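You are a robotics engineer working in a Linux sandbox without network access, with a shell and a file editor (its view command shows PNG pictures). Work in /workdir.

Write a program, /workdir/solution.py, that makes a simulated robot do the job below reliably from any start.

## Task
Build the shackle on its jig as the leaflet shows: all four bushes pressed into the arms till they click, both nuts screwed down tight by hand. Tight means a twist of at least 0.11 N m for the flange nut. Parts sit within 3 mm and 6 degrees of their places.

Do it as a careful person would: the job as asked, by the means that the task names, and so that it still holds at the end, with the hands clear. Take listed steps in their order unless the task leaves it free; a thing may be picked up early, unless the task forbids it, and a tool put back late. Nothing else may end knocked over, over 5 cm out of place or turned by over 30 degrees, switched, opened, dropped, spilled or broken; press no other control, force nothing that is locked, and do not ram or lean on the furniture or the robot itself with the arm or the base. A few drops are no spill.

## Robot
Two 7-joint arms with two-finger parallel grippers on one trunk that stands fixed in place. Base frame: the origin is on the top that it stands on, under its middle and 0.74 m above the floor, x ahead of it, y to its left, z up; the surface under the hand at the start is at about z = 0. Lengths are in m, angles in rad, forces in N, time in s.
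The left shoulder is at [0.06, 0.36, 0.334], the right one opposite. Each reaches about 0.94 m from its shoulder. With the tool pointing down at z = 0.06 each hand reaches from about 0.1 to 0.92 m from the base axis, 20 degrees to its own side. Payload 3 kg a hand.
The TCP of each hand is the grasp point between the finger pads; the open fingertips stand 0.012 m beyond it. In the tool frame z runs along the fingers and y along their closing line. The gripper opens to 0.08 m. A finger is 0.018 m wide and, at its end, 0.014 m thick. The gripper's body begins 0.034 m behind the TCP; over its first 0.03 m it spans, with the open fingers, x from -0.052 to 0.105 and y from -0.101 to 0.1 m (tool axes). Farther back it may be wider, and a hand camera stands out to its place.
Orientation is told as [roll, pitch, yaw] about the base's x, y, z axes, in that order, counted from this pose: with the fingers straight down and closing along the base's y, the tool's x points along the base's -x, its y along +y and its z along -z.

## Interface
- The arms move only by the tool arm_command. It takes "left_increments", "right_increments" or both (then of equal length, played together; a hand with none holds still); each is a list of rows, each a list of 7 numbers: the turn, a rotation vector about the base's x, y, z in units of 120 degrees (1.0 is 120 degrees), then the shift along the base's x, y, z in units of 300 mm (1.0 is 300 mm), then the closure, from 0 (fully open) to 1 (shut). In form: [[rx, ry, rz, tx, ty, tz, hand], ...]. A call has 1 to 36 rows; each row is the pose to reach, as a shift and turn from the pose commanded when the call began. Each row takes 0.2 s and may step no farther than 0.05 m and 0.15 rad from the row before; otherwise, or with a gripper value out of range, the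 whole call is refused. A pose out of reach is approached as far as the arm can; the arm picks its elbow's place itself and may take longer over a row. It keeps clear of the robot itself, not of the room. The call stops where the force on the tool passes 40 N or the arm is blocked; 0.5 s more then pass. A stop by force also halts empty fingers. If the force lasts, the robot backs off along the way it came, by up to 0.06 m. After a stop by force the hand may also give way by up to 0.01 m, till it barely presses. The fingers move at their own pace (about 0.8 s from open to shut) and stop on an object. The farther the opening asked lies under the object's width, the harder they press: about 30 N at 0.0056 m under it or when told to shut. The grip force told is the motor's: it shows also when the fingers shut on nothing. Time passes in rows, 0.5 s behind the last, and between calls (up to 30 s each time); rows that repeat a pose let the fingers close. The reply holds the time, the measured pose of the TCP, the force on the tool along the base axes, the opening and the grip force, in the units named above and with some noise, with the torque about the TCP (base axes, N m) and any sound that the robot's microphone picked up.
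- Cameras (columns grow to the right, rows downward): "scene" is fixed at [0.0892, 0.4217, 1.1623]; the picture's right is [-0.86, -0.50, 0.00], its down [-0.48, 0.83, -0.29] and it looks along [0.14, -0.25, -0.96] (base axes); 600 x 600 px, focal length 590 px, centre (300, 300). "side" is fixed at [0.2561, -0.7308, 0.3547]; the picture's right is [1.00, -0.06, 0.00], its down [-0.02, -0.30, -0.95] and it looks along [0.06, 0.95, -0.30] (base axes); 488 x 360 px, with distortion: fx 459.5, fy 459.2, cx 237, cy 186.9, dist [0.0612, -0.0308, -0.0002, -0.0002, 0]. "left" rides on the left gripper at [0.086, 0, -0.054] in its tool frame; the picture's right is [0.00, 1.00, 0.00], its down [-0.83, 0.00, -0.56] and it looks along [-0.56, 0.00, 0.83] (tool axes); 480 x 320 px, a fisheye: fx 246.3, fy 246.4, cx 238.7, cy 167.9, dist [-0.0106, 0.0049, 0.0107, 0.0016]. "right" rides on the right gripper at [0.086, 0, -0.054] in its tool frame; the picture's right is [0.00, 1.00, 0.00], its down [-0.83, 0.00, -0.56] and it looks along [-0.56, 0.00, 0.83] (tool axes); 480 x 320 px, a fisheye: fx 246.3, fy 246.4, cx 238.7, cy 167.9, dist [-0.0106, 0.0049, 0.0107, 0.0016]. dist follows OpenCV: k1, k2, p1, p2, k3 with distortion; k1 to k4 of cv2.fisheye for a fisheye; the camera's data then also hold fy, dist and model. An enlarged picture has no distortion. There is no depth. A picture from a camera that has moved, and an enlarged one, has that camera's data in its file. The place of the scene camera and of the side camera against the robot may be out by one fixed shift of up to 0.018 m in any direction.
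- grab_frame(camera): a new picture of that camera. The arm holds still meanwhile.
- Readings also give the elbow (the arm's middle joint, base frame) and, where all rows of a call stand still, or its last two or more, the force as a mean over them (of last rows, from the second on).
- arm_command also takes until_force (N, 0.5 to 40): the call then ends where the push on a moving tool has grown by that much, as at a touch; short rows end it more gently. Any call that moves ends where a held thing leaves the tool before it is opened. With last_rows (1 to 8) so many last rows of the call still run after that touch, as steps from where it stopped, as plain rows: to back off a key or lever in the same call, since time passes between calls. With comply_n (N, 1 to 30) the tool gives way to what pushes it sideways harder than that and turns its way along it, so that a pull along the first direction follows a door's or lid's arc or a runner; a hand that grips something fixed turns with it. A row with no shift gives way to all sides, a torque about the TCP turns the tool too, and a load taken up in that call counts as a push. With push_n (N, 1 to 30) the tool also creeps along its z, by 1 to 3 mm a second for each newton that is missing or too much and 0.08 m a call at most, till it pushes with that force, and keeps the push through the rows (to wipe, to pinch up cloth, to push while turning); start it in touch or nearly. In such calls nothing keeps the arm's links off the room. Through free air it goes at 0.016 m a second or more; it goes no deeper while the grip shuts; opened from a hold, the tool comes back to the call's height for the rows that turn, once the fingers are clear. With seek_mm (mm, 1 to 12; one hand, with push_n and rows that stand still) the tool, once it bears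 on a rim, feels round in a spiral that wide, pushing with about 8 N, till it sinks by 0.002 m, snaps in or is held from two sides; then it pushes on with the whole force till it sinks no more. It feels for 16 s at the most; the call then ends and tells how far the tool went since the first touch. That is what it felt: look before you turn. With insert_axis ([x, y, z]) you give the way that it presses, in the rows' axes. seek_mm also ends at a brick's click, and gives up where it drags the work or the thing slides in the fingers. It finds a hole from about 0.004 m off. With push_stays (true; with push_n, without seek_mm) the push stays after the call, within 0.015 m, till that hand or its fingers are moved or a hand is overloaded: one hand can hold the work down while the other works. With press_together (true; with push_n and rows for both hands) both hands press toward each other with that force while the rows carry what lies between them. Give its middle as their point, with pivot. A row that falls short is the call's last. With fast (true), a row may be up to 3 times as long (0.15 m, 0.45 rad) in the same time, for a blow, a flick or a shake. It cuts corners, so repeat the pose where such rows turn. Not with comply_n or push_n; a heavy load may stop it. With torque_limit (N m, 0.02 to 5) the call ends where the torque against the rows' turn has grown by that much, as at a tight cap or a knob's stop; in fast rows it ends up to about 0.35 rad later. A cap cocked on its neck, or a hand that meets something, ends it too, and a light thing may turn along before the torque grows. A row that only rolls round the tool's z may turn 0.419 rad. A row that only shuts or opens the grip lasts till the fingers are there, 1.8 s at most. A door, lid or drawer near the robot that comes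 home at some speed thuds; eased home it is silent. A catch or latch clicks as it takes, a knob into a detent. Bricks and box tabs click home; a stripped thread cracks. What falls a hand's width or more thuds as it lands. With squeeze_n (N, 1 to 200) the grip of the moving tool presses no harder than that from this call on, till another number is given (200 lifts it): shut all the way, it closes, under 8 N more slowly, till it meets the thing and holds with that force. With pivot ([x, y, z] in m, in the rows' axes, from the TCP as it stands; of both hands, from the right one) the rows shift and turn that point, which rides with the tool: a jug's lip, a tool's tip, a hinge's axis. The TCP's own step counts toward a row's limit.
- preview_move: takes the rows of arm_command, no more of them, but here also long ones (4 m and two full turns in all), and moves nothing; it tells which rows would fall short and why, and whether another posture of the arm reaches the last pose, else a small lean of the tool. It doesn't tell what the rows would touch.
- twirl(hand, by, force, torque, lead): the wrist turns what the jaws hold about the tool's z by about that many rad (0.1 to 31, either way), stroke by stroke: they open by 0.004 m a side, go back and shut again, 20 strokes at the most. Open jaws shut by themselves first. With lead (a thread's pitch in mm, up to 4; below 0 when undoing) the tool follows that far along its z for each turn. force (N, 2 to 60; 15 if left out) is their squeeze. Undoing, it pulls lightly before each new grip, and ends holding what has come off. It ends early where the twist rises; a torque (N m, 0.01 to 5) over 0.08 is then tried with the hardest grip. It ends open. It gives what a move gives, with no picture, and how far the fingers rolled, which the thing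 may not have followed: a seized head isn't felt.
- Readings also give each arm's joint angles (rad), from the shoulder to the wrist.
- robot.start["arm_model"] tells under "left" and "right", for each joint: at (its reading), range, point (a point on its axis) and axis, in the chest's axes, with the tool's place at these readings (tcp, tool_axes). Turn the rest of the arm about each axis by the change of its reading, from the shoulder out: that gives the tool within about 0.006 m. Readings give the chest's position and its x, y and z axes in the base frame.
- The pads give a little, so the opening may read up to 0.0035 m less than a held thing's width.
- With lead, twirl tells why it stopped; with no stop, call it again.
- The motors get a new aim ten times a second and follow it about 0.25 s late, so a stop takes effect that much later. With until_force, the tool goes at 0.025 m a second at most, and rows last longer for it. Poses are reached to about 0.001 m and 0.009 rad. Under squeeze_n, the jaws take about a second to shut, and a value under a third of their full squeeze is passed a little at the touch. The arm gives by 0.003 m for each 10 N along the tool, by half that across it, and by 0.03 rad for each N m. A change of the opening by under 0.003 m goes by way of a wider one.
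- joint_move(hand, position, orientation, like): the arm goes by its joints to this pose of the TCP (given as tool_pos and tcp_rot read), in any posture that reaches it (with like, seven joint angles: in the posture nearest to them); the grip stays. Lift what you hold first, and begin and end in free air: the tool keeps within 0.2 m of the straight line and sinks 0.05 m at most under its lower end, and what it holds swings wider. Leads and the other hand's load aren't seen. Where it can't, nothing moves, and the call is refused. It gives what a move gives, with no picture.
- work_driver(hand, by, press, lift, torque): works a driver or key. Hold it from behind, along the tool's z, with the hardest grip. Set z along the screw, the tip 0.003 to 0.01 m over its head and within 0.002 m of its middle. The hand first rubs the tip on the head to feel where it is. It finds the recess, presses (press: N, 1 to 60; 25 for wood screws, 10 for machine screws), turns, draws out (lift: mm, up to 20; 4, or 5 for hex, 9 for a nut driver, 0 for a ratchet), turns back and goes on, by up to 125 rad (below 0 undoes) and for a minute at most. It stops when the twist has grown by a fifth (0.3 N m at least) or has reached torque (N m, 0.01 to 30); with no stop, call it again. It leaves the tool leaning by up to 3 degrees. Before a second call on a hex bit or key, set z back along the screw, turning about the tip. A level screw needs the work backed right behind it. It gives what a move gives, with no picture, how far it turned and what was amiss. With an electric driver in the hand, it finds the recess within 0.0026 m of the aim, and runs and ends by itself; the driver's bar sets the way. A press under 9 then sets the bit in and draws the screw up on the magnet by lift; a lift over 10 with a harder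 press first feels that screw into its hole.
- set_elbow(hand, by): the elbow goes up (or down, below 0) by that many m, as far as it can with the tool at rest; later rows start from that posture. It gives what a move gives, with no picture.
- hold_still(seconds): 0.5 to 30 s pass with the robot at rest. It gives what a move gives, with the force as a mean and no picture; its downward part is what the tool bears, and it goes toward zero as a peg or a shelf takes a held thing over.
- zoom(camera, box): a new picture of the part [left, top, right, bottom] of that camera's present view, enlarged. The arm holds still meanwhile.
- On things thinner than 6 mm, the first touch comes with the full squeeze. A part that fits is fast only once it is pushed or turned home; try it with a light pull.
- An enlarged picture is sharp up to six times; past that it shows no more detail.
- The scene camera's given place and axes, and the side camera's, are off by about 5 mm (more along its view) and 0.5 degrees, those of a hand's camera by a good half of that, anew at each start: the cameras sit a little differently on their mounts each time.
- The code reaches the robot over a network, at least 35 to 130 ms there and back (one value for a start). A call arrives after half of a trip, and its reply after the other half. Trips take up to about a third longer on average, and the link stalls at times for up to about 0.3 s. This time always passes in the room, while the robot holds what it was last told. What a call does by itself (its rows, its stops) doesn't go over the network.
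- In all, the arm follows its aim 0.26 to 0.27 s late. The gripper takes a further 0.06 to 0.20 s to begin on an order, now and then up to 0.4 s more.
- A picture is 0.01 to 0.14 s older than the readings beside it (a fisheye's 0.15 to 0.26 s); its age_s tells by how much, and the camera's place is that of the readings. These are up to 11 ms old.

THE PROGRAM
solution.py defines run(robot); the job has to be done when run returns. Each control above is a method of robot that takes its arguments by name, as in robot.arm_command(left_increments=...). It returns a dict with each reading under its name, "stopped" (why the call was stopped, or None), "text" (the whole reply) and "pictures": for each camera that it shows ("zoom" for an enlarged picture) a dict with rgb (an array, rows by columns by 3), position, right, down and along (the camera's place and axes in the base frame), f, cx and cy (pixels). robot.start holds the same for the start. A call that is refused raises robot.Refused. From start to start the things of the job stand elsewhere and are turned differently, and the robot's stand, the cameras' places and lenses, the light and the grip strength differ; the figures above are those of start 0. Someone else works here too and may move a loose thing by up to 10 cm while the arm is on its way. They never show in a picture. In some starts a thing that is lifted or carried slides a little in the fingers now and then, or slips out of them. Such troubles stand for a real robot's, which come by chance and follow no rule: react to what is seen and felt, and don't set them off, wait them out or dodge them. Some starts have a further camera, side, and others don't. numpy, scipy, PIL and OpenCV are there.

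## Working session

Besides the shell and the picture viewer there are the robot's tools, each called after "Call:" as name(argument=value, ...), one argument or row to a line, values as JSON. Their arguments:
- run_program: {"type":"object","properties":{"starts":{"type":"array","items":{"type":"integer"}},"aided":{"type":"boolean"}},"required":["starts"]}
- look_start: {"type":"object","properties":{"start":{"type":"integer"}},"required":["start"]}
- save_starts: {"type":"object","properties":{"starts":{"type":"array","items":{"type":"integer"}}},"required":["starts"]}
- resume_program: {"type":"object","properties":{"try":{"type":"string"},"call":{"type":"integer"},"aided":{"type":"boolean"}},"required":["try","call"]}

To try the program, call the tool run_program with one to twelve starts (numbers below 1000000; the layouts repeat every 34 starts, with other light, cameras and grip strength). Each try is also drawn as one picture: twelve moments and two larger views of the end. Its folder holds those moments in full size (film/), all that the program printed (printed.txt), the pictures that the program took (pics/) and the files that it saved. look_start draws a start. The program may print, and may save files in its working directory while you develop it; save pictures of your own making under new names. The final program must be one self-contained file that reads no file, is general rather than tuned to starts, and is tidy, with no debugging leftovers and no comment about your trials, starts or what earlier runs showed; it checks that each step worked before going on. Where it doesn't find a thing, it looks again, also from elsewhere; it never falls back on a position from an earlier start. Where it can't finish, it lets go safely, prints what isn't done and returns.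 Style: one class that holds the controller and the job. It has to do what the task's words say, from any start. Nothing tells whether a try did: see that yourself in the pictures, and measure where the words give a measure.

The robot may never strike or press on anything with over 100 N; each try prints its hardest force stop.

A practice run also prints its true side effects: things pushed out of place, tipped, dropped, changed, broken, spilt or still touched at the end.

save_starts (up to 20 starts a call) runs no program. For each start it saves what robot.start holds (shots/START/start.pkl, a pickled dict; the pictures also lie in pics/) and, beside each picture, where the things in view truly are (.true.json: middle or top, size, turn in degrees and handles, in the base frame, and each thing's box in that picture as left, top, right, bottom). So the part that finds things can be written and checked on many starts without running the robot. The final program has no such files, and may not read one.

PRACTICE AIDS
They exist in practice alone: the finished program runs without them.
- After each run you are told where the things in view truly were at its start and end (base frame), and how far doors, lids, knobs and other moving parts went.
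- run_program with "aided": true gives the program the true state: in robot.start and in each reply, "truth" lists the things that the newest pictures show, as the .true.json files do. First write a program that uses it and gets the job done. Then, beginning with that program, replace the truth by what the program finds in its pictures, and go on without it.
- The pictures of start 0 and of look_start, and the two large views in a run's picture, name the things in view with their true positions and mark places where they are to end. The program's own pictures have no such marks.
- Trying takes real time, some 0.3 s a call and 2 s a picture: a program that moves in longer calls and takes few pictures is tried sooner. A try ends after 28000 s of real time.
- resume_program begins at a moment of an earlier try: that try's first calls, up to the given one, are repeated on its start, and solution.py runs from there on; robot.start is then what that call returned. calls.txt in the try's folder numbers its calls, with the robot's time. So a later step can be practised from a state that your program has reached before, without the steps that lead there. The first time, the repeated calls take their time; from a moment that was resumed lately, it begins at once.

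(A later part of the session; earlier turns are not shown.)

View /workdir/v/a.png

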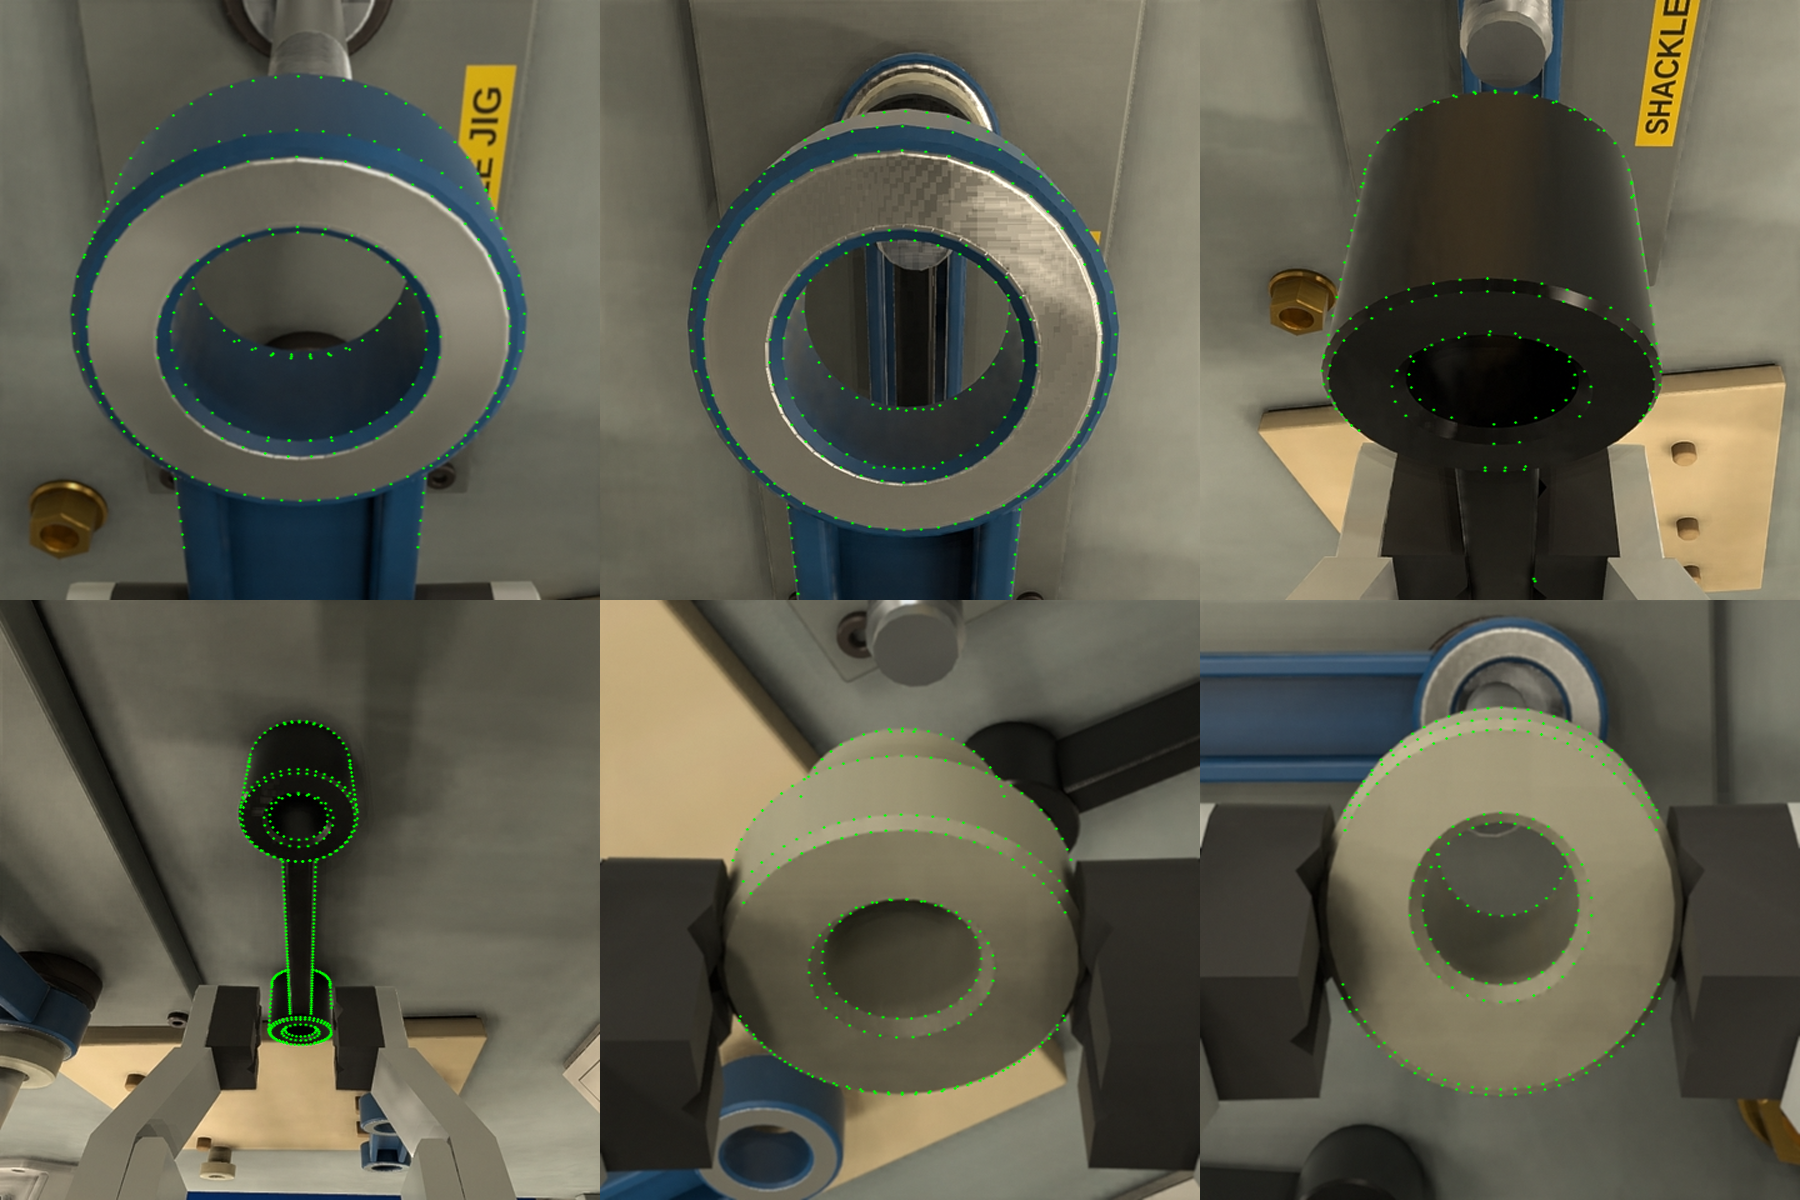

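```bash
cd /workdir && ls && cat mk.sh && wc -l src/*.py && cat src/a_geo.py
```

```text
__pycache__
cal.npy
cal_left.npy
dv.py
eng0.py
fitjig.py
fitparts.py
g1.py
g2.py
g3.py
g4.py
g5.py
g6.py
g7.py
g8.py
lib0.py
mk.sh
mo0.py
mont.py
mos.py
mount8.pkl
mt.py
near.pkl
p1.py
p2.py
p3.py
p4.py
pics
resume.pkl
resume.txt
runs
sh.py
shots
solution.py
src
start0
t1.py
t2.py
t3.py
t4.py
t5.py
t6.py
t7.py
t8.py
tab.py
tru.py
v
z_probe_old.py
z_run_main.py
#!/bin/bash
cd /workdir; rm -f resume.pkl resume.txt
cat src/[a-e]_*.py src/z_dev.py src/z_run.py > solution.py
if [ -n "$1" ]; then cp runs/$1/state$2.pkl resume.pkl; echo $2 > resume.txt; fi
python -m pyflakes solution.py 2>/dev/null; python -m py_compile solution.py
  304 src/a_geo.py
  355 src/b_vision.py
  276 src/c_motion.py
  123 src/d_look.py
  221 src/e_job.py
   70 src/z_dev.py
   35 src/z_run.py
 1384 total
"""Builds the shackle on its jig, with the hand cameras and the sense of force.

Lengths are in mm, angles in rad. A pose is a 4 x 4 matrix, in the base frame unless told otherwise.
"""
from heapq import merge
from itertools import islice, product, tee
from operator import attrgetter
from types import SimpleNamespace as Record

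import cv2
import numpy as np
from numpy import pi, radians
from numpy.linalg import inv, norm
from scipy.optimize import least_squares
from scipy.spatial import cKDTree
from scipy.spatial.transform import Rotation


# ---------------------------------------------------------------- poses

def frame(axes=np.eye(3), origin=(0, 0, 0)):
    pose = np.eye(4)
    pose[:3, :3], pose[:3, 3] = axes, origin
    return pose


def shift(x=0, y=0, z=0):
    return frame(origin=(x, y, z))


def turn(axis, angle):
    i, j = {'x': (1, 2), 'y': (2, 0), 'z': (0, 1)}[axis]
    pose = np.eye(4)
    pose[i, i] = pose[j, j] = np.cos(angle)
    pose[j, i], pose[i, j] = np.sin(angle), -np.sin(angle)
    return pose


def nudge(step):
    """The pose of a shift and a rotation vector."""
    return frame(Rotation.from_rotvec(step[3:]).as_matrix(), step[:3])


def difference(start, end):
    """The shift and the rotation vector from one pose to another, along the base's axes."""
    return end[:3, 3] - start[:3, 3], Rotation.from_matrix(end[:3, :3] @ start[:3, :3].T).as_rotvec()


def carry(pose, points):
    return np.asarray(points) @ pose[:3, :3].T + pose[:3, 3]


def apart(first, second):
    """How far two poses differ, with a turn of 0.01 rad counted as 1 mm."""
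    way, spin = difference(first, second)
    return norm(way) + 100 * norm(spin)


def lean(pose):
    """The angle between a pose's z and straight up."""
    return np.arccos(np.clip(pose[2, 2], -1, 1))


# ---------------------------------------------------------------- shapes

def tube(radius, low, high, x=0, y=0, bevels=(0, 0), hole=False):
    return Record(sides=0, x=x, y=y, a=radius, b=radius, low=low, high=high, bevels=bevels, hole=hole)


def bore(radius, low, high, x=0, y=0, bevel=0):
    return tube(radius, low, high, x, y, (-bevel, -bevel), True)


def hexagon(flats, low, high, x=0, hole=False):
    return Record(sides=6, x=x, y=0, a=flats / 2, b=flats / 2, low=low, high=high, bevels=(0, 0), hole=hole)


def block(half_x, half_y, low, high, x=0, y=0):
    return Record(sides=4, x=x, y=y, a=half_x, b=half_y, low=low, high=high, bevels=(0, 0), hole=False)


def distance(solids, points):
    """About how far each point lies outside the solids; below zero inside them."""
    x, y, z = points[..., 0], points[..., 1], points[..., 2]
    result = np.full(x.shape, 1e3, x.dtype)
    for solid in solids:
        u, v, beyond = np.abs(x - solid.x), np.abs(y - solid.y), (solid.low - z, z - solid.high)
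        if solid.sides == 4:
            across = np.maximum(u - solid.a, v - solid.b)
        elif solid.sides == 6:
            across = np.maximum(u, 0.5 * u + 0.866 * v) - solid.a
        else:
            across = np.sqrt(u * u + v * v) - solid.a
        for bevel, end in zip(solid.bevels, beyond):
            if bevel:
                across += bevel * np.clip(1 + end / abs(bevel), 0, 1)
        if solid.hole:
            result = np.maximum(result, -np.maximum(across, np.maximum(*beyond) - 1))
        else:
            result = np.minimum(result, np.maximum(across, np.maximum(*beyond)))
    return result


def line(start, end, step):
    """Points along a line, each with the line's direction."""
    start, way = np.array(start, float), np.subtract(end, start)
    count = max(1, round(norm(way) / step))
    return np.c_[start + np.outer((np.arange(count) + 0.5) / count, way), np.tile(way / norm(way), (count, 1))]


def corners(solid):
    if solid.sides == 4:
        return np.array([(1, 1), (-1, 1), (-1, -1), (1, -1)]) * (solid.a, solid.b) + (solid.x, solid.y)
    angles = pi / 6 + pi / 3 * np.arange(solid.sides)
    return np.c_[np.cos(angles), np.sin(angles)] * solid.a / 0.866 + (solid.x, solid.y)


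def rim(solid, z, step, inset=0):
    """Points round a solid at one height, each with the rim's direction."""
    if solid.sides:
        ends = corners(solid)
        return np.vstack([line((*ends[i - 1], z), (*ends[i], z), step) for i in range(solid.sides)])
    angles = np.linspace(0, 2 * pi, max(8, round(2 * pi * solid.a / step)), endpoint=False)
    cos, sin, radius = np.cos(angles), np.sin(angles), solid.a - inset
    return np.c_[solid.x + radius * cos, solid.y + radius * sin, z + 0 * cos, -sin, cos, 0 * cos]


def skin(solids, step):
    """Points all over the surface of the solids."""
    points = []
    for solid in (each for each in solids if not each.hole):
        for z in np.linspace(solid.low, solid.high, 2 + int((solid.high - solid.low) / step)):
            points += [rim(solid, z, step)[:, :3], [(*corner, z) for corner in corners(solid)] or np.zeros((0, 3))]
        xs, ys = (np.linspace(-half, half, 3 + 2 * int(half / step / 2))[1:-1] for half in (solid.a, solid.b))
        faces = np.array(list(product(xs + solid.x, ys + solid.y, (solid.low, solid.high))))
        points.append(faces[distance([solid], faces) < 0.1])
    points = np.vstack(points)
    return points[distance(solids, points) > -0.5]


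def shape(solids, step, marks=()):
    """A thing's model: its solids (holes last), the edges that pictures show, and points on its surface."""
    edges = [rim(mark, mark.high, step) for mark in marks]
    for solid in solids:
        for z, inward, bevel in zip((solid.low, solid.high), (1, -1), solid.bevels):
            edges += [rim(solid, z, step, bevel)] + [rim(solid, z + inward * abs(bevel), step)] * bool(bevel)
        edges += [line((*corner, solid.low), (*corner, solid.high), step) for corner in corners(solid)]
    edges = np.vstack(edges)
    return Record(solids=solids, marks=marks, step=step, edges=edges[distance(solids, edges[:, :3]) > -0.3],
                  skin=skin(solids, 3 * step))


HALF_SPAN = 55
ENDS = (-HALF_SPAN, HALF_SPAN)
PLATE = 12
SOCKET_TOP = 19.85
BOLT_LENGTH = 91.6
BOARD = [block(115, 115, 0, PLATE)] + [block(20, 7, PLATE, 20, 71, y) for y in (-27, 27)]
PEG_ROW = (-70, 8.5, 73.5)
SHAPES = {
    'bolt': shape([hexagon(19, 0, 8), tube(9.6, 8, 10.4), tube(13.55, 10.4, 12), tube(5.95, 12, 88),
                   tube(5, 88, BOLT_LENGTH)], 1.2),
    'bush': shape([tube(10, 0, 12), tube(15.1, 12, 19.8), bore(6.5, 0, 19.8)], 1.2),
    'nut': shape([tube(13.1, 0, 2.2), hexagon(19, 2.2, 13), bore(6.4, 0, 13)], 1.2),
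    'arm': shape([block(45, 10.9, 0.8, 13.2)] + [tube(17, 0, 14, x) for x in ENDS]
                 + [bore(10.5, 0, 14, x) for x in ENDS], 1.8),
    'spacer': shape([block(45, 4.2, 2, 20)] + [tube(12.8, 0, 22, x) for x in ENDS]
                    + [bore(7.3, 0, 22, x) for x in ENDS], 1.8),
    'jig': shape([block(100, 49.6, 0, PLATE)] + [tube(18.1, PLATE, SOCKET_TOP, x) for x in ENDS]
                 + [hexagon(20.35, PLATE + 1, SOCKET_TOP, x, hole=True) for x in ENDS], 2.2,
                 [tube(2.66, PLATE, 14.7, x, y) for x, y in product((-90.95, 90.95), (-40.45, 40.45))]
                 + [block(35.2, 5.48, PLATE, 12.1, 0, 41.33)]),
    'spacer board': shape(BOARD + [tube(5.8, PLATE, 20, -72, -y) for y in PEG_ROW], 2.5),
    'bolt board': shape(BOARD + [tube(5.8, PLATE, 20, -72, y) for y in PEG_ROW]
                        + [tube(16.5, PLATE, 20, 0, y) for y in (-44, 44)]
                        + [bore(11.5, PLATE + 1, 20, 0, y) for y in (-44, 44)], 2.5),
    'leaflet': shape([block(210, 150, -3, 0, y=150)], 5),
}
ROBOT = ([tube(73, 0, 340, 60, y) for y in (-360, 360)] + [block(75, 100, 0, 25, 0, y) for y in (-360, 360)]
         + [tube(60, 0, 36), tube(35, 36, 85), block(60, 32, 85, 115, 22)])
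KEEP_OUT = [tube(radius, low, high, 60, y) for y in (-360, 360) for radius, low, high in ((100, 45, 105), (88, 105, 340))]
BACK, FLANK = 710, 1020
ROBOT_SKIN = skin(ROBOT + KEEP_OUT, 12)
SHOULDERS = {hand: skin([block(125, 70, 235, 420, 60, y), tube(85, 420, 720, 60, y)], 25)
             for hand, y in (('left', 360), ('right', -360))}

DOWN = turn('y', pi)
CAMERA_TILT = -0.597
MOUNT = shift(86, 0, -54) @ turn('y', CAMERA_TILT) @ turn('z', pi / 2)
PAD_HALF, PAD_END = 9, 12.5
HAND_BODY = [block(21, 103, -50, -34), block(26, 103, -75, -50), block(32, 103, -114, -75),
             block(11, 16, -82, -46, -41), block(18, 14, -83, -49, 89.5), block(16, 14, -100, -77, 44),
             block(8, 14, -90, -70, 68), tube(46, -165, -112), block(25, 50, -162, -112, 0, 49),
             tube(60, -267, -165)]
HAND_SKIN = skin(HAND_BODY, 18)


def fingers(width):
    """The solids of the fingers at an opening, in the tool's frame."""
    layers = ((PAD_HALF, 7.5, -7, PAD_END), (10.5, 11, -22, -7), (10.5, 14, -34, -22))
    return [block(half, thick, low, high, 0, side * (width / 2 + thick))
            for side in (-1, 1) for half, thick, low, high in layers]


def headroom(points):
    """How far the points keep from the table, from the frame at the back of the bench and from its sides."""
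    return min(points[:, 2].min(), BACK - points[:, 0].max(), FLANK - np.abs(points[:, 1]).max())


def hand_room(pose, opening, things, points):
    """How much more room than it needs a hand has among the things and points."""
    hull = carry(pose, HAND_SKIN)
    if headroom(hull) < 4:
        return headroom(hull) - 4
    local = carry(inv(pose), points[points[:, 2] > min(hull[:, 2].min(), pose[2, 3] - 30) - 25])
    local = local[(np.abs(local - (25, 0, -125)) < (115, 130, 170)).all(1)].astype('f4')
    tips = carry(pose, list(product((-PAD_HALF, PAD_HALF), np.outer((-1, 1), opening / 2 + np.array((0, 7, 15))).ravel(),
                                    (PAD_END,))))
    near = [thing for thing in things if norm(thing.pose[:2, 3] - pose[:2, 3]) < 200 and pose[2, 3] < 150]
    return min(headroom(hull) - 4, distance(HAND_BODY, local).min(initial=30) - 4,
               2 * distance(fingers(opening), local).min(initial=30) - 2, 8 * gaps(tips, near).min() - 6)


def tool(point, yaw=0, pitch=0):
    """A tool pose; a pitch over zero puts the camera on the upper side."""
    return shift(*point) @ turn('z', yaw) @ turn('y', pitch) @ DOWN


def viewpoint(point, yaw, pitch, reach):
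    """The tool pose whose camera has a point in the middle of its picture, that far away."""
    pose = tool((0, 0, 0), yaw, pitch)
    return shift(*(np.array(point) - carry(pose @ MOUNT, (0, 0, reach)))) @ pose


def gaps(points, things):
    """How far each point lies from the table and from the things."""
    return np.min([points[:, 2]] + [distance(SHAPES[thing.kind].solids, carry(inv(thing.pose), points))
                                    for thing in things], 0)


def middle(kind):
    return np.array((0, 0, SHAPES[kind].skin[:, 2].max() / 2))


# ---------------------------------------------------------------- grips

def spins(count):
    return [turn('z', 2 * pi * i / count) for i in range(count)]


def symmetries(kind):
    """The moves that leave a part as it is."""
    if kind in ('arm', 'spacer'):
        flip = shift(*middle(kind)) @ turn('x', pi) @ shift(*-middle(kind))
        return [spin @ side for spin in spins(2) for side in (np.eye(4), flip)]
    return spins(12 if kind == 'bush' else 6)


def holds(kind, width, point, axes=np.eye(4), round_faces=False, cost=0, depths=(7, 9, 10.5), asides=(0, -5, 5)):
    """Tool poses in a part's frame, pitched all round, whose pads meet the part at a point.

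    The point lies at one of the depths beyond the pads' middle and at one of the asides from it.
    """
    found = []
    for pitch, depth, aside in product(range(-180, 180, 10), depths, asides):
        pose = shift(*point) @ axes @ turn('y', radians(pitch)) @ DOWN @ shift(aside, 0, -depth)
        local = carry(inv(pose), SHAPES[kind].skin)
        if distance(fingers(width + 1), local).min() > 0.3 and distance(HAND_BODY, local).min() > 3:
            found.append(Record(pose=pose, width=width, round_faces=round_faces,
                                cost=cost + 0.12 * abs(aside) + 0.04 * (depth - depths[0]) ** 2))
    return found


def bar_holds(kind, width, depths):
    """Holds on a link: on its bar, near the middle or farther out, and on the two faces of an eye."""
    level = middle(kind)[2]
    return [hold for side in (-1, 1) for hold in
            holds(kind, width, (9 * side, 0, level), depths=depths, asides=(0,))
            + holds(kind, width, (28 * side, 0, level), cost=0.4, depths=depths, asides=(0,))
            + holds(kind, 2 * level, (59 * side, 0, level), turn('x', pi / 2), cost=0.4, depths=(3,), asides=(0,))
            if (hold.pose[2, 2] if hold.width == width else -hold.pose[1, 2]) < -0.5]


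HOLDS = {
    'bolt': [hold for height, cost in ((62, 0), (48, 0.2), (72, 0.4))
             for hold in holds('bolt', 12, (0, 0, height), round_faces=True, cost=cost, depths=(3, 7, 10), asides=(0,))],
    'bush': (holds('bush', 30.2, (0, 0, 16), round_faces=True)
             + holds('bush', 20, (0, 0, 5.5), round_faces=True, cost=0.1)),
    'nut': (holds('nut', 19, (0, 0, 9), turn('z', pi / 2))
            + holds('nut', 26.2, (0, 0, 1.3), round_faces=True, cost=0.8, depths=(5, 8, 10))),
    'arm': bar_holds('arm', 21.8, (7, 10)),
    'spacer': bar_holds('spacer', 8.4, (5, 8)),
}


def grips(kind, pose):
    """All holds on a part at a pose, from each of its sides; those of one family differ by a symmetry alone."""
    x, y = pose[2, :2] if abs(pose[2, 2]) < 0.99 else (1, 0)
    flats = symmetries(kind)
    rounds = [turn('z', np.arctan2(y, x)) @ spin for spin in spins(12)]
    return [Record(grasp=side @ hold.pose, width=hold.width, cost=hold.cost,
                   family=(number, i % (12 // len(flats)) * hold.round_faces))
            for number, hold in enumerate(HOLDS[kind]) for i, side in enumerate(rounds if hold.round_faces else flats)]
```

```bash
cd /workdir && cat src/b_vision.py
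```

```text
# ---------------------------------------------------------------- edges in pictures

RAY = np.r_[0.6:12:0.7, 12:110:2.4].astype('f4')


def project(picture, points):
    """The pixels of points given in the camera's frame."""
    return points[..., :2] / np.maximum(points[..., 2:], 1) * picture.f + picture.centre


def sample(image, pixels):
    grid = np.clip(pixels, -9, 9999).astype('f4').reshape(-1, pixels.shape[-2], 2)
    return cv2.remap(image, grid, None, cv2.INTER_LINEAR).reshape(pixels.shape[:-1] + image.shape[2:])


def find_edges(picture):
    """Gives a picture its edge field (normals at doubled angle) and its crests.

    Its mask is 0 where the fingers hide the view, 1 where a known thing explains it and 2 elsewhere.
    """
    image = cv2.GaussianBlur(np.log(picture.rgb.astype('f4') + 25), (0, 0), 1)
    across, down = (cv2.Sobel(image, cv2.CV_32F, *order) / 8 for order in ((1, 0), (0, 1)))
    field = np.dstack([(across * across - down * down).sum(2), 2 * (across * down).sum(2)])
    strength = np.sqrt(norm(field, axis=2, keepdims=True))
    picture.faint = 0.006 + 2 * float(np.median(strength))
    picture.field = field / (strength + 1e-6)
    angle = np.arctan2(field[..., 1], field[..., 0]) / 2
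    pixels, normals = np.indices(angle.shape, 'f4')[::-1].transpose(1, 2, 0), np.dstack([np.cos(angle), np.sin(angle)])
    strength = strength[..., 0]
    picture.crest = (strength >= sample(strength, pixels + normals)) & (strength > sample(strength, pixels - normals))
    picture.free = np.pad(np.full(np.subtract(field.shape[:2], 6), 2, 'u1'), 3)
    blank(picture, fingers(picture.width) + HAND_BODY[:1], picture.tool, 0)


def blank(picture, solids, pose, mark=1, filled=True):
    """Takes solids, or only their rims, out of what a picture is searched for."""
    placed, mask = inv(picture.camera) @ pose, np.full_like(picture.free, 2)
    for solid in solids:
        rims = [np.c_[corners(solid), [z] * solid.sides] if solid.sides else rim(solid, z, solid.a / 3)[:, :3]
                for z in (solid.low, solid.high)]
        rims = np.clip(project(picture, carry(placed, rims)), -9999, 9999).round().astype('i4')
        if filled:
            rims = [cv2.convexHull(np.vstack(rims))]
            cv2.fillConvexPoly(mask, rims[0], mark)
        cv2.polylines(mask, list(rims), True, mark, 4 if filled else 2)
    picture.free = np.minimum(picture.free, mask)
    picture.field[mask < 2] = 0
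    picture.sharp = None


def explain(pictures, thing):
    """Takes a known thing out of the pictures; of a plate only the rim, as parts may lie on it."""
    model, plates = SHAPES[thing.kind], int(thing.kind in PLATES)
    for picture in pictures:
        blank(picture, model.solids[:plates], thing.pose, filled=False)
        blank(picture, [*model.solids[plates:], *model.marks], thing.pose)


def ridges(picture, blur):
    """The crests of the edge field, strong and faint ones alike, each widened by that many pixels."""
    strength = np.hypot(picture.field[..., 0], picture.field[..., 1])
    field = picture.field * (picture.crest * strength / (strength * strength + picture.faint ** 2))[..., None]
    return cv2.GaussianBlur(field, (0, 0), blur) * np.float32(2.5 * blur)


def outline(model, picture, placed):
    """The model's edge points that a picture shows, with the model placed so in the camera's frame."""
    eye, edges = inv(placed)[:3, 3], [model.edges]
    for solid in model.solids:
        if not solid.sides and not solid.hole:
            way = eye[:2] - (solid.x, solid.y)
            for side in (-1, 1):
                angle = np.arctan2(way[1], way[0]) + side * np.arccos(min(1, solid.a / (norm(way) + 1e-6)))
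                spot = (solid.x + solid.a * np.cos(angle), solid.y + solid.a * np.sin(angle))
                edges.append(line((*spot, solid.low), (*spot, solid.high), model.step))
    edges = np.vstack(edges)
    edges = edges[sample(picture.free, project(picture, carry(placed, edges[:, :3]))) > 0]
    rays = eye - edges[:, :3]
    rays /= norm(rays, axis=1, keepdims=True)
    steep = np.abs((rays * edges[:, 3:]).sum(1)) < 0.93
    points, rays = edges[steep, None, :3].astype('f4'), rays[steep, None].astype('f4')
    return edges[steep][(distance(model.solids, points + RAY[:, None] * rays) > -0.3).all(1)]


def trace(picture, edges, placed):
    """Pixels and unit normals of edge points, for one pose in the camera's frame or a stack of them."""
    axes, origin = np.swapaxes(placed[..., :3, :3], -1, -2), placed[..., None, :3, 3]
    pixels = project(picture, edges[:, :3] @ axes + origin)
    along = project(picture, (edges[:, :3] + 0.1 * edges[:, 3:]) @ axes + origin) - pixels
    return pixels, along[..., ::-1] * (-1, 1) / (norm(along, axis=-1, keepdims=True) + 1e-9)


def response(field, pixels, normals):
    """How strongly the field shows edges with these normals at these pixels."""
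    found, u, v = sample(field, pixels), normals[..., 0], normals[..., 1]
    return found[..., 0] * (u * u - v * v) + found[..., 1] * 2 * u * v


def match(picture, pixels, normals, reach):
    """For each point, how far along its normal the likeliest edge lies, and how clear that edge is."""
    step = max(0.5, reach / 30)
    offsets = step * np.arange(-np.ceil(reach / step) - 1, np.ceil(reach / step) + 2)
    profile = np.maximum(0, response(picture.field, pixels[:, None] + offsets[:, None] * normals[:, None],
                                     normals[:, None]))
    before, here, after = profile[:, :-2], profile[:, 1:-1], profile[:, 2:]
    clear = here / (here + picture.faint) * ((here >= before) & (here > after)) * np.exp(-(offsets[1:-1] / reach) ** 2)
    best = np.arange(len(pixels)), clear.argmax(1)
    bend = np.minimum(before[best] - 2 * here[best] + after[best], -1e-9)
    return offsets[1:-1][best[1]] + step * np.clip((before[best] - after[best]) / (2 * bend), -0.5, 0.5), clear[best]


def fit(model, pictures, place, spread, reaches, start=0):
    """Fits a model to the edges of pictures.

    place(values) gives the model's pose in each camera's frame; the values are expected to lie within
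    spread of zero. Edges are sought within each of the reaches in turn. Returns the values.
    """
    spread = np.array(spread, float)
    values, unit = start + 0 * spread, np.eye(len(spread))
    for count, reach in enumerate(reaches):
        poses = place(values)
        varied = [place(values + 1e-3 * spread * row) for row in unit]
        if count % 3 == 0:
            outlines = [outline(model, picture, pose) for picture, pose in zip(pictures, poses)]
        rows = []
        for i, (picture, edges) in enumerate(zip(pictures, outlines)):
            if len(edges) > 5:
                wide = max(1.6, reach * picture.f / max(poses[i][2, 3], 50))
                pixels, normals = trace(picture, edges, poses[i])
                moved = np.array([project(picture, carry(each[i], edges[:, :3])) for each in varied]) - pixels
                offsets, clear = match(picture, pixels, normals, wide)
                rows.append(np.c_[offsets, clear, np.full(len(edges), wide), (moved * normals).sum(2).T * 1e3])
        if not rows:
            break
        rows = np.vstack(rows)
        offsets, clear, wide, effect = rows[:, 0], rows[:, 1], rows[:, 2], rows[:, 3:]
        step = np.zeros(len(values))
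        for tight in (1, 2, 3, 3):
            weight = clear / (1 + ((effect @ step - offsets) * tight / wide) ** 2) ** 2 / wide ** 2
            step = np.linalg.solve(effect.T @ (weight[:, None] * effect) + unit,
                                   effect.T @ (weight * offsets) - values / spread)
        values = values + step * spread
    return values


def clearness(kind, pose, pictures):
    """How clearly the pictures show a thing at a pose, from 0 to about 1: by its outline, a nut also by its brass."""
    total, count = 0, len(SHAPES[kind].edges) / 3
    for picture in pictures:
        placed = inv(picture.camera) @ pose
        edges = outline(SHAPES[kind], picture, placed)
        if len(edges) > 5:
            if picture.sharp is None:
                picture.sharp = ridges(picture, max(1.1, 0.35 * picture.f / max(placed[2, 3], 80)))
            pixels, normals = trace(picture, edges, placed)
            total += np.minimum(1, response(picture.sharp, pixels, normals)).sum()
            count += sample(picture.free, pixels).sum() / 2
            if kind == 'nut':
                red, _, blue = sample(picture.rgb, pixels).T
                total += 0.3 * (blue < 0.45 * red).sum() - 0.08 * len(edges)
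    return total / count


def refine(kind, pose, pictures, spread, reaches, pivot=None):
    """Fits a thing's pose, which may shift along and turn about the pivot's axes by about the spread."""
    pivot = shift(*carry(pose, middle(kind))) if pivot is None else pivot
    views, rest = [inv(picture.camera) @ pivot for picture in pictures], inv(pivot) @ pose

    def place(values):
        moved = nudge(values) @ rest
        return [view @ moved for view in views]

    pose = pivot @ nudge(fit(SHAPES[kind], pictures, place, spread, reaches)) @ rest
    return Record(kind=kind, pose=pose, clear=clearness(kind, pose, pictures))


def search(kind, pose, pictures, trials, blur):
    """The one among trial poses, all near that pose, whose outline the pictures bear out best."""
    scores = np.zeros(len(trials))
    for picture in pictures:
        view = inv(picture.camera)
        edges = outline(SHAPES[kind], picture, view @ pose)
        if len(edges) > 5:
            field = ridges(picture, max(0.7, blur * picture.f / (view @ pose)[2, 3]))
            edges = edges[::1 + len(edges) // 150]
            scores += response(field, *trace(picture, edges, view @ np.array(trials))).mean(1)
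    return trials[scores.argmax()]


def fit_grip(kind, grasp, pictures):
    """The grasp that pictures from the holding hand show, though the part may have slid, and how clearly."""
    hand = pictures[0].tool
    seen, steps = hand @ inv(grasp), np.arange(-8, 8.1, 0.8)
    slides = [hand @ shift(x, 0, z) @ turn('y', angle) @ inv(grasp)
              for x, z, angle in product(steps, steps, radians(range(-12, 13, 3)))]

    def fitted(pose, play, reaches=(2, 1.5, 1, 0.7, 0.5, 0.4, 0.3)):
        return refine(kind, pose, pictures, (play, 0.4, play / 2, 0.004, 0.02 * play, 0.004), reaches, hand)

    stayed, slid = fitted(seen, 1), fitted(search(kind, seen, pictures, slides, 0.6), 10)
    best = slid if slid.clear > 1.06 * stayed.clear else stayed
    if kind == 'bolt':
        best = max((fitted(best.pose @ turn('z', angle), 0.5, (0.8, 0.6, 0.4)) for angle in radians(range(-30, 30, 3))),
                   key=attrgetter('clear'))
    return inv(best.pose) @ hand, best.clear


def shifted(pose, reach, step):
    """The pose at all places of a level grid round it."""
    steps = np.arange(-reach, reach + step / 2, step)
    return [shift(x, y) @ pose for x, y in product(steps, steps)]


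def showing(pictures, point, radius):
    """Those of the pictures that show something within that radius of a point."""
    def shows(picture):
        local = carry(inv(picture.camera), point)
        return local[2] > 0 and np.abs(project(picture, local) - 240).max() < 240 + radius * picture.f / local[2]
    return [picture for picture in pictures if shows(picture)]


# ---------------------------------------------------------------- searching the table

FLAT = (3, 3, 1e-3, 1e-5, 1e-5, 0.2)
LOOSE = (3, 3, 3, 0.1, 0.1, 0.2)
CELL, LEVEL, BORDER = 2, 4, 110
AREA = np.array(((20, -700), (620, 700)))


def edge_maps(pictures):
    """From pictures taken straight down: gives, for a level and one of 8 directions, a map of its edges."""
    size = (AREA[1] - AREA[0]) // CELL + 2 * BORDER
    sources, maps = [], {}
    for picture in pictures:
        shrink = picture.camera[2, 3] / picture.f / CELL
        angle = 2 * np.arctan2(picture.camera[1, 0], picture.camera[0, 0])
        mixing = np.array(((np.cos(angle), np.sin(angle)), (np.sin(angle), -np.cos(angle))), 'f4')
        layers = np.dstack([ridges(picture, 0.7 / shrink) @ mixing, picture.free / np.float32(2)])
        sources.append((picture, shrink, cv2.resize(layers, None, fx=shrink, fy=shrink, interpolation=cv2.INTER_AREA)))

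    def level_maps(level):
        total = np.zeros((*size, 3), 'f4')
        grid = np.array(((0, CELL, AREA[0, 0] - CELL * BORDER), (CELL, 0, AREA[0, 1] - CELL * BORDER),
                         (0, 0, level * LEVEL), (0, 0, 1)), float)
        for picture, shrink, layers in sources:
            u, v = (picture.centre + 0.5) * shrink - 0.5
            warp = np.array(((picture.f * shrink, 0, u), (0, picture.f * shrink, v), (0, 0, 1)))
            warp = warp @ inv(picture.camera)[:3] @ grid
            ends = np.array(list(product((0, len(layers)), (0, len(layers)), (1,)))) @ inv(warp).T
            ends = np.clip(ends[:, :2] / ends[:, 2:], 0, size[::-1]).astype(int)
            (left, top), (right, bottom) = ends.min(0), ends.max(0)
            if left < right and top < bottom:
                total[top:bottom, left:right] += cv2.warpPerspective(
                    layers, warp @ ((1, 0, left), (0, 1, top), (0, 0, 1)), (right - left, bottom - top),
                    flags=cv2.INTER_LINEAR | cv2.WARP_INVERSE_MAP)
        u, v = (100 * total[..., i] / (total[..., 2] + 0.3) for i in (0, 1))
        return [np.clip(cv2.addWeighted(u, np.cos(a), v, np.sin(a), 0), -30, 90).astype('i1')
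                for a in np.arange(8) * pi / 4]

    def get(level, direction):
        if level not in maps:
            maps[level] = level_maps(level)
        return maps[level][direction]

    return get


def top_edges(kind, rest):
    """The edges that a thing resting so shows from above, in the axes of its support."""
    overhead = Record(f=1, centre=np.array((2, 2)), free=np.ones((5, 5), 'u1'))
    edges = outline(SHAPES[kind], overhead, inv(shift(z=3000) @ DOWN) @ rest)
    edges = np.c_[carry(rest, edges[:, :3]), edges[:, 3:] @ rest[:3, :3].T]
    taken = np.unique(np.round(edges[:, :2] / SHAPES[kind].step), axis=0, return_inverse=True)[1].ravel()
    order = np.argsort(-edges[:, 2], kind='stable')
    edges = edges[np.sort(order[np.unique(taken[order], return_index=True)[1]])]
    edges = edges[edges[:, 2] < 108]
    return edges[np.linspace(0, len(edges) - 1, min(len(edges), 90)).astype(int)]


def scan(maps, kind, rest, heights, yaws, count):
    """The likeliest poses, each with its score, of a thing that rests so on one of the heights."""
    size = (AREA[1] - AREA[0]) // CELL
    edges, poses = top_edges(kind, rest), []
    best, which = np.zeros(size, 'i2'), np.zeros(size, 'i2')
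    for height, yaw in product(heights, yaws):
        pose = shift(z=height) @ turn('z', yaw)
        points = np.round(carry(pose, edges[:, :3]) / (CELL, CELL, LEVEL)).astype(int) + (BORDER, BORDER, 0)
        directions = np.round((np.arctan2(edges[:, 4], edges[:, 3]) + yaw + pi / 2) * 8 / pi).astype(int) % 8
        total = np.zeros(size, 'i2')
        for (i, j, level), direction in zip(points, directions):
            total += maps(level, direction)[i:i + size[0], j:j + size[1]]
        which[total > best] = len(poses)
        best = np.maximum(best, total)
        poses.append(pose @ rest)
    peaks = np.argwhere((best == cv2.dilate(best, np.ones((11, 11), 'u1'))) & (best > 0))
    peaks = peaks[np.argsort(-best[tuple(peaks.T)])[:count]]
    return [(best[i, j] / 100 / len(edges), shift(*(AREA[0] + CELL * np.array((i, j)))) @ poses[which[i, j]])
            for i, j in peaks]


def resting(kind, axis='y', degrees=0):
    """The pose of a part that is tipped so far and lies on a level top, with its middle over the origin."""
    pose = turn(axis, radians(degrees)) @ shift(*-middle(kind))
    return shift(z=-carry(pose, SHAPES[kind].skin)[:, 2].min()) @ pose


def rest(kind, axis, degrees, heights, span, step, spread=FLAT):
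    return Record(kind=kind, pose=resting(kind, axis, degrees), heights=heights, spread=spread,
                  yaws=radians(np.arange(0, span, step)))


KIT = {'bolt': 2, 'arm': 2, 'bush': 4, 'spacer': 1, 'nut': 2}
PLATES = ('jig', 'bolt board', 'spacer board')
TOPS = (0, PLATE)
LONG_PARTS = [rest('arm', 'y', 0, (0, PLATE, 20), 180, 3), rest('spacer', 'y', 0, TOPS, 180, 3, LOOSE),
              rest('spacer', 'y', 7, (0,), 360, 3, LOOSE)]
ROUND_PARTS = [rest('bolt', 'y', 0, TOPS, 60, 15), rest('bush', 'y', 0, TOPS, 1, 1), rest('bush', 'y', 180, TOPS, 1, 1),
               rest('nut', 'y', 0, TOPS, 60, 10), rest('nut', 'y', 180, TOPS, 60, 15)]
TIPPED_PARTS = ([rest('bolt', 'y', 95, TOPS, 360, 4, LOOSE), rest('arm', 'y', 7, TOPS, 360, 3, LOOSE),
                 rest('arm', 'x', 90, TOPS, 180, 3, LOOSE), rest('spacer', 'x', 90, TOPS, 180, 3, LOOSE)]
                + [rest('bush', 'y', degrees, TOPS, 360, 15, LOOSE) for degrees in (35, 66, 90, 145)]
                + [rest('nut', 'y', degrees, TOPS, 360, 15, LOOSE) for degrees in (45, 105, 140)])


def lies_at_rest(kind, pose, things):
    """Whether a part touches the table or one of the things without reaching into any."""
    points = carry(pose, SHAPES[kind].skin)
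    room = np.minimum(gaps(points, things), distance(ROBOT, points) + 12)
    return -4 < room.min() < 3.5 and (room < -1.5).mean() < 0.08


def find_parts(pictures, known, wanted):
    """Finds up to so many parts of each kind among the known things, the clearest first."""
    found, wanted = [], dict(wanted)
    for picture in pictures:
        blank(picture, ROBOT, np.eye(4))
    for thing in known:
        explain(pictures, thing)
    for rests, least in ((LONG_PARTS, 0.36), (ROUND_PARTS, 0.36), (LONG_PARTS + ROUND_PARTS + TIPPED_PARTS, 0.15)):
        maps, offers = edge_maps(pictures), []
        for way in (each for each in rests if wanted.get(each.kind)):
            poses = [pose for _, pose in scan(maps, way.kind, way.pose, way.heights, way.yaws, 24)
                     if lies_at_rest(way.kind, pose, known + found)]
            for pose in poses[:wanted[way.kind] + 3]:
                views = showing(pictures, carry(pose, middle(way.kind)), 25)
                offers.append((refine(way.kind, pose, views, way.spread, (3, 2, 1.5, 1, 1)), views))
        for offer, views in sorted(offers, key=lambda pair: -pair[0].clear):
            if (offer.clear > least and wanted[offer.kind] and lies_at_rest(offer.kind, offer.pose, known + found)
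                    and clearness(offer.kind, offer.pose, views) > 0.85 * offer.clear):
                wanted[offer.kind] -= 1
                found.append(offer)
                explain(pictures, offer)
    return found
```

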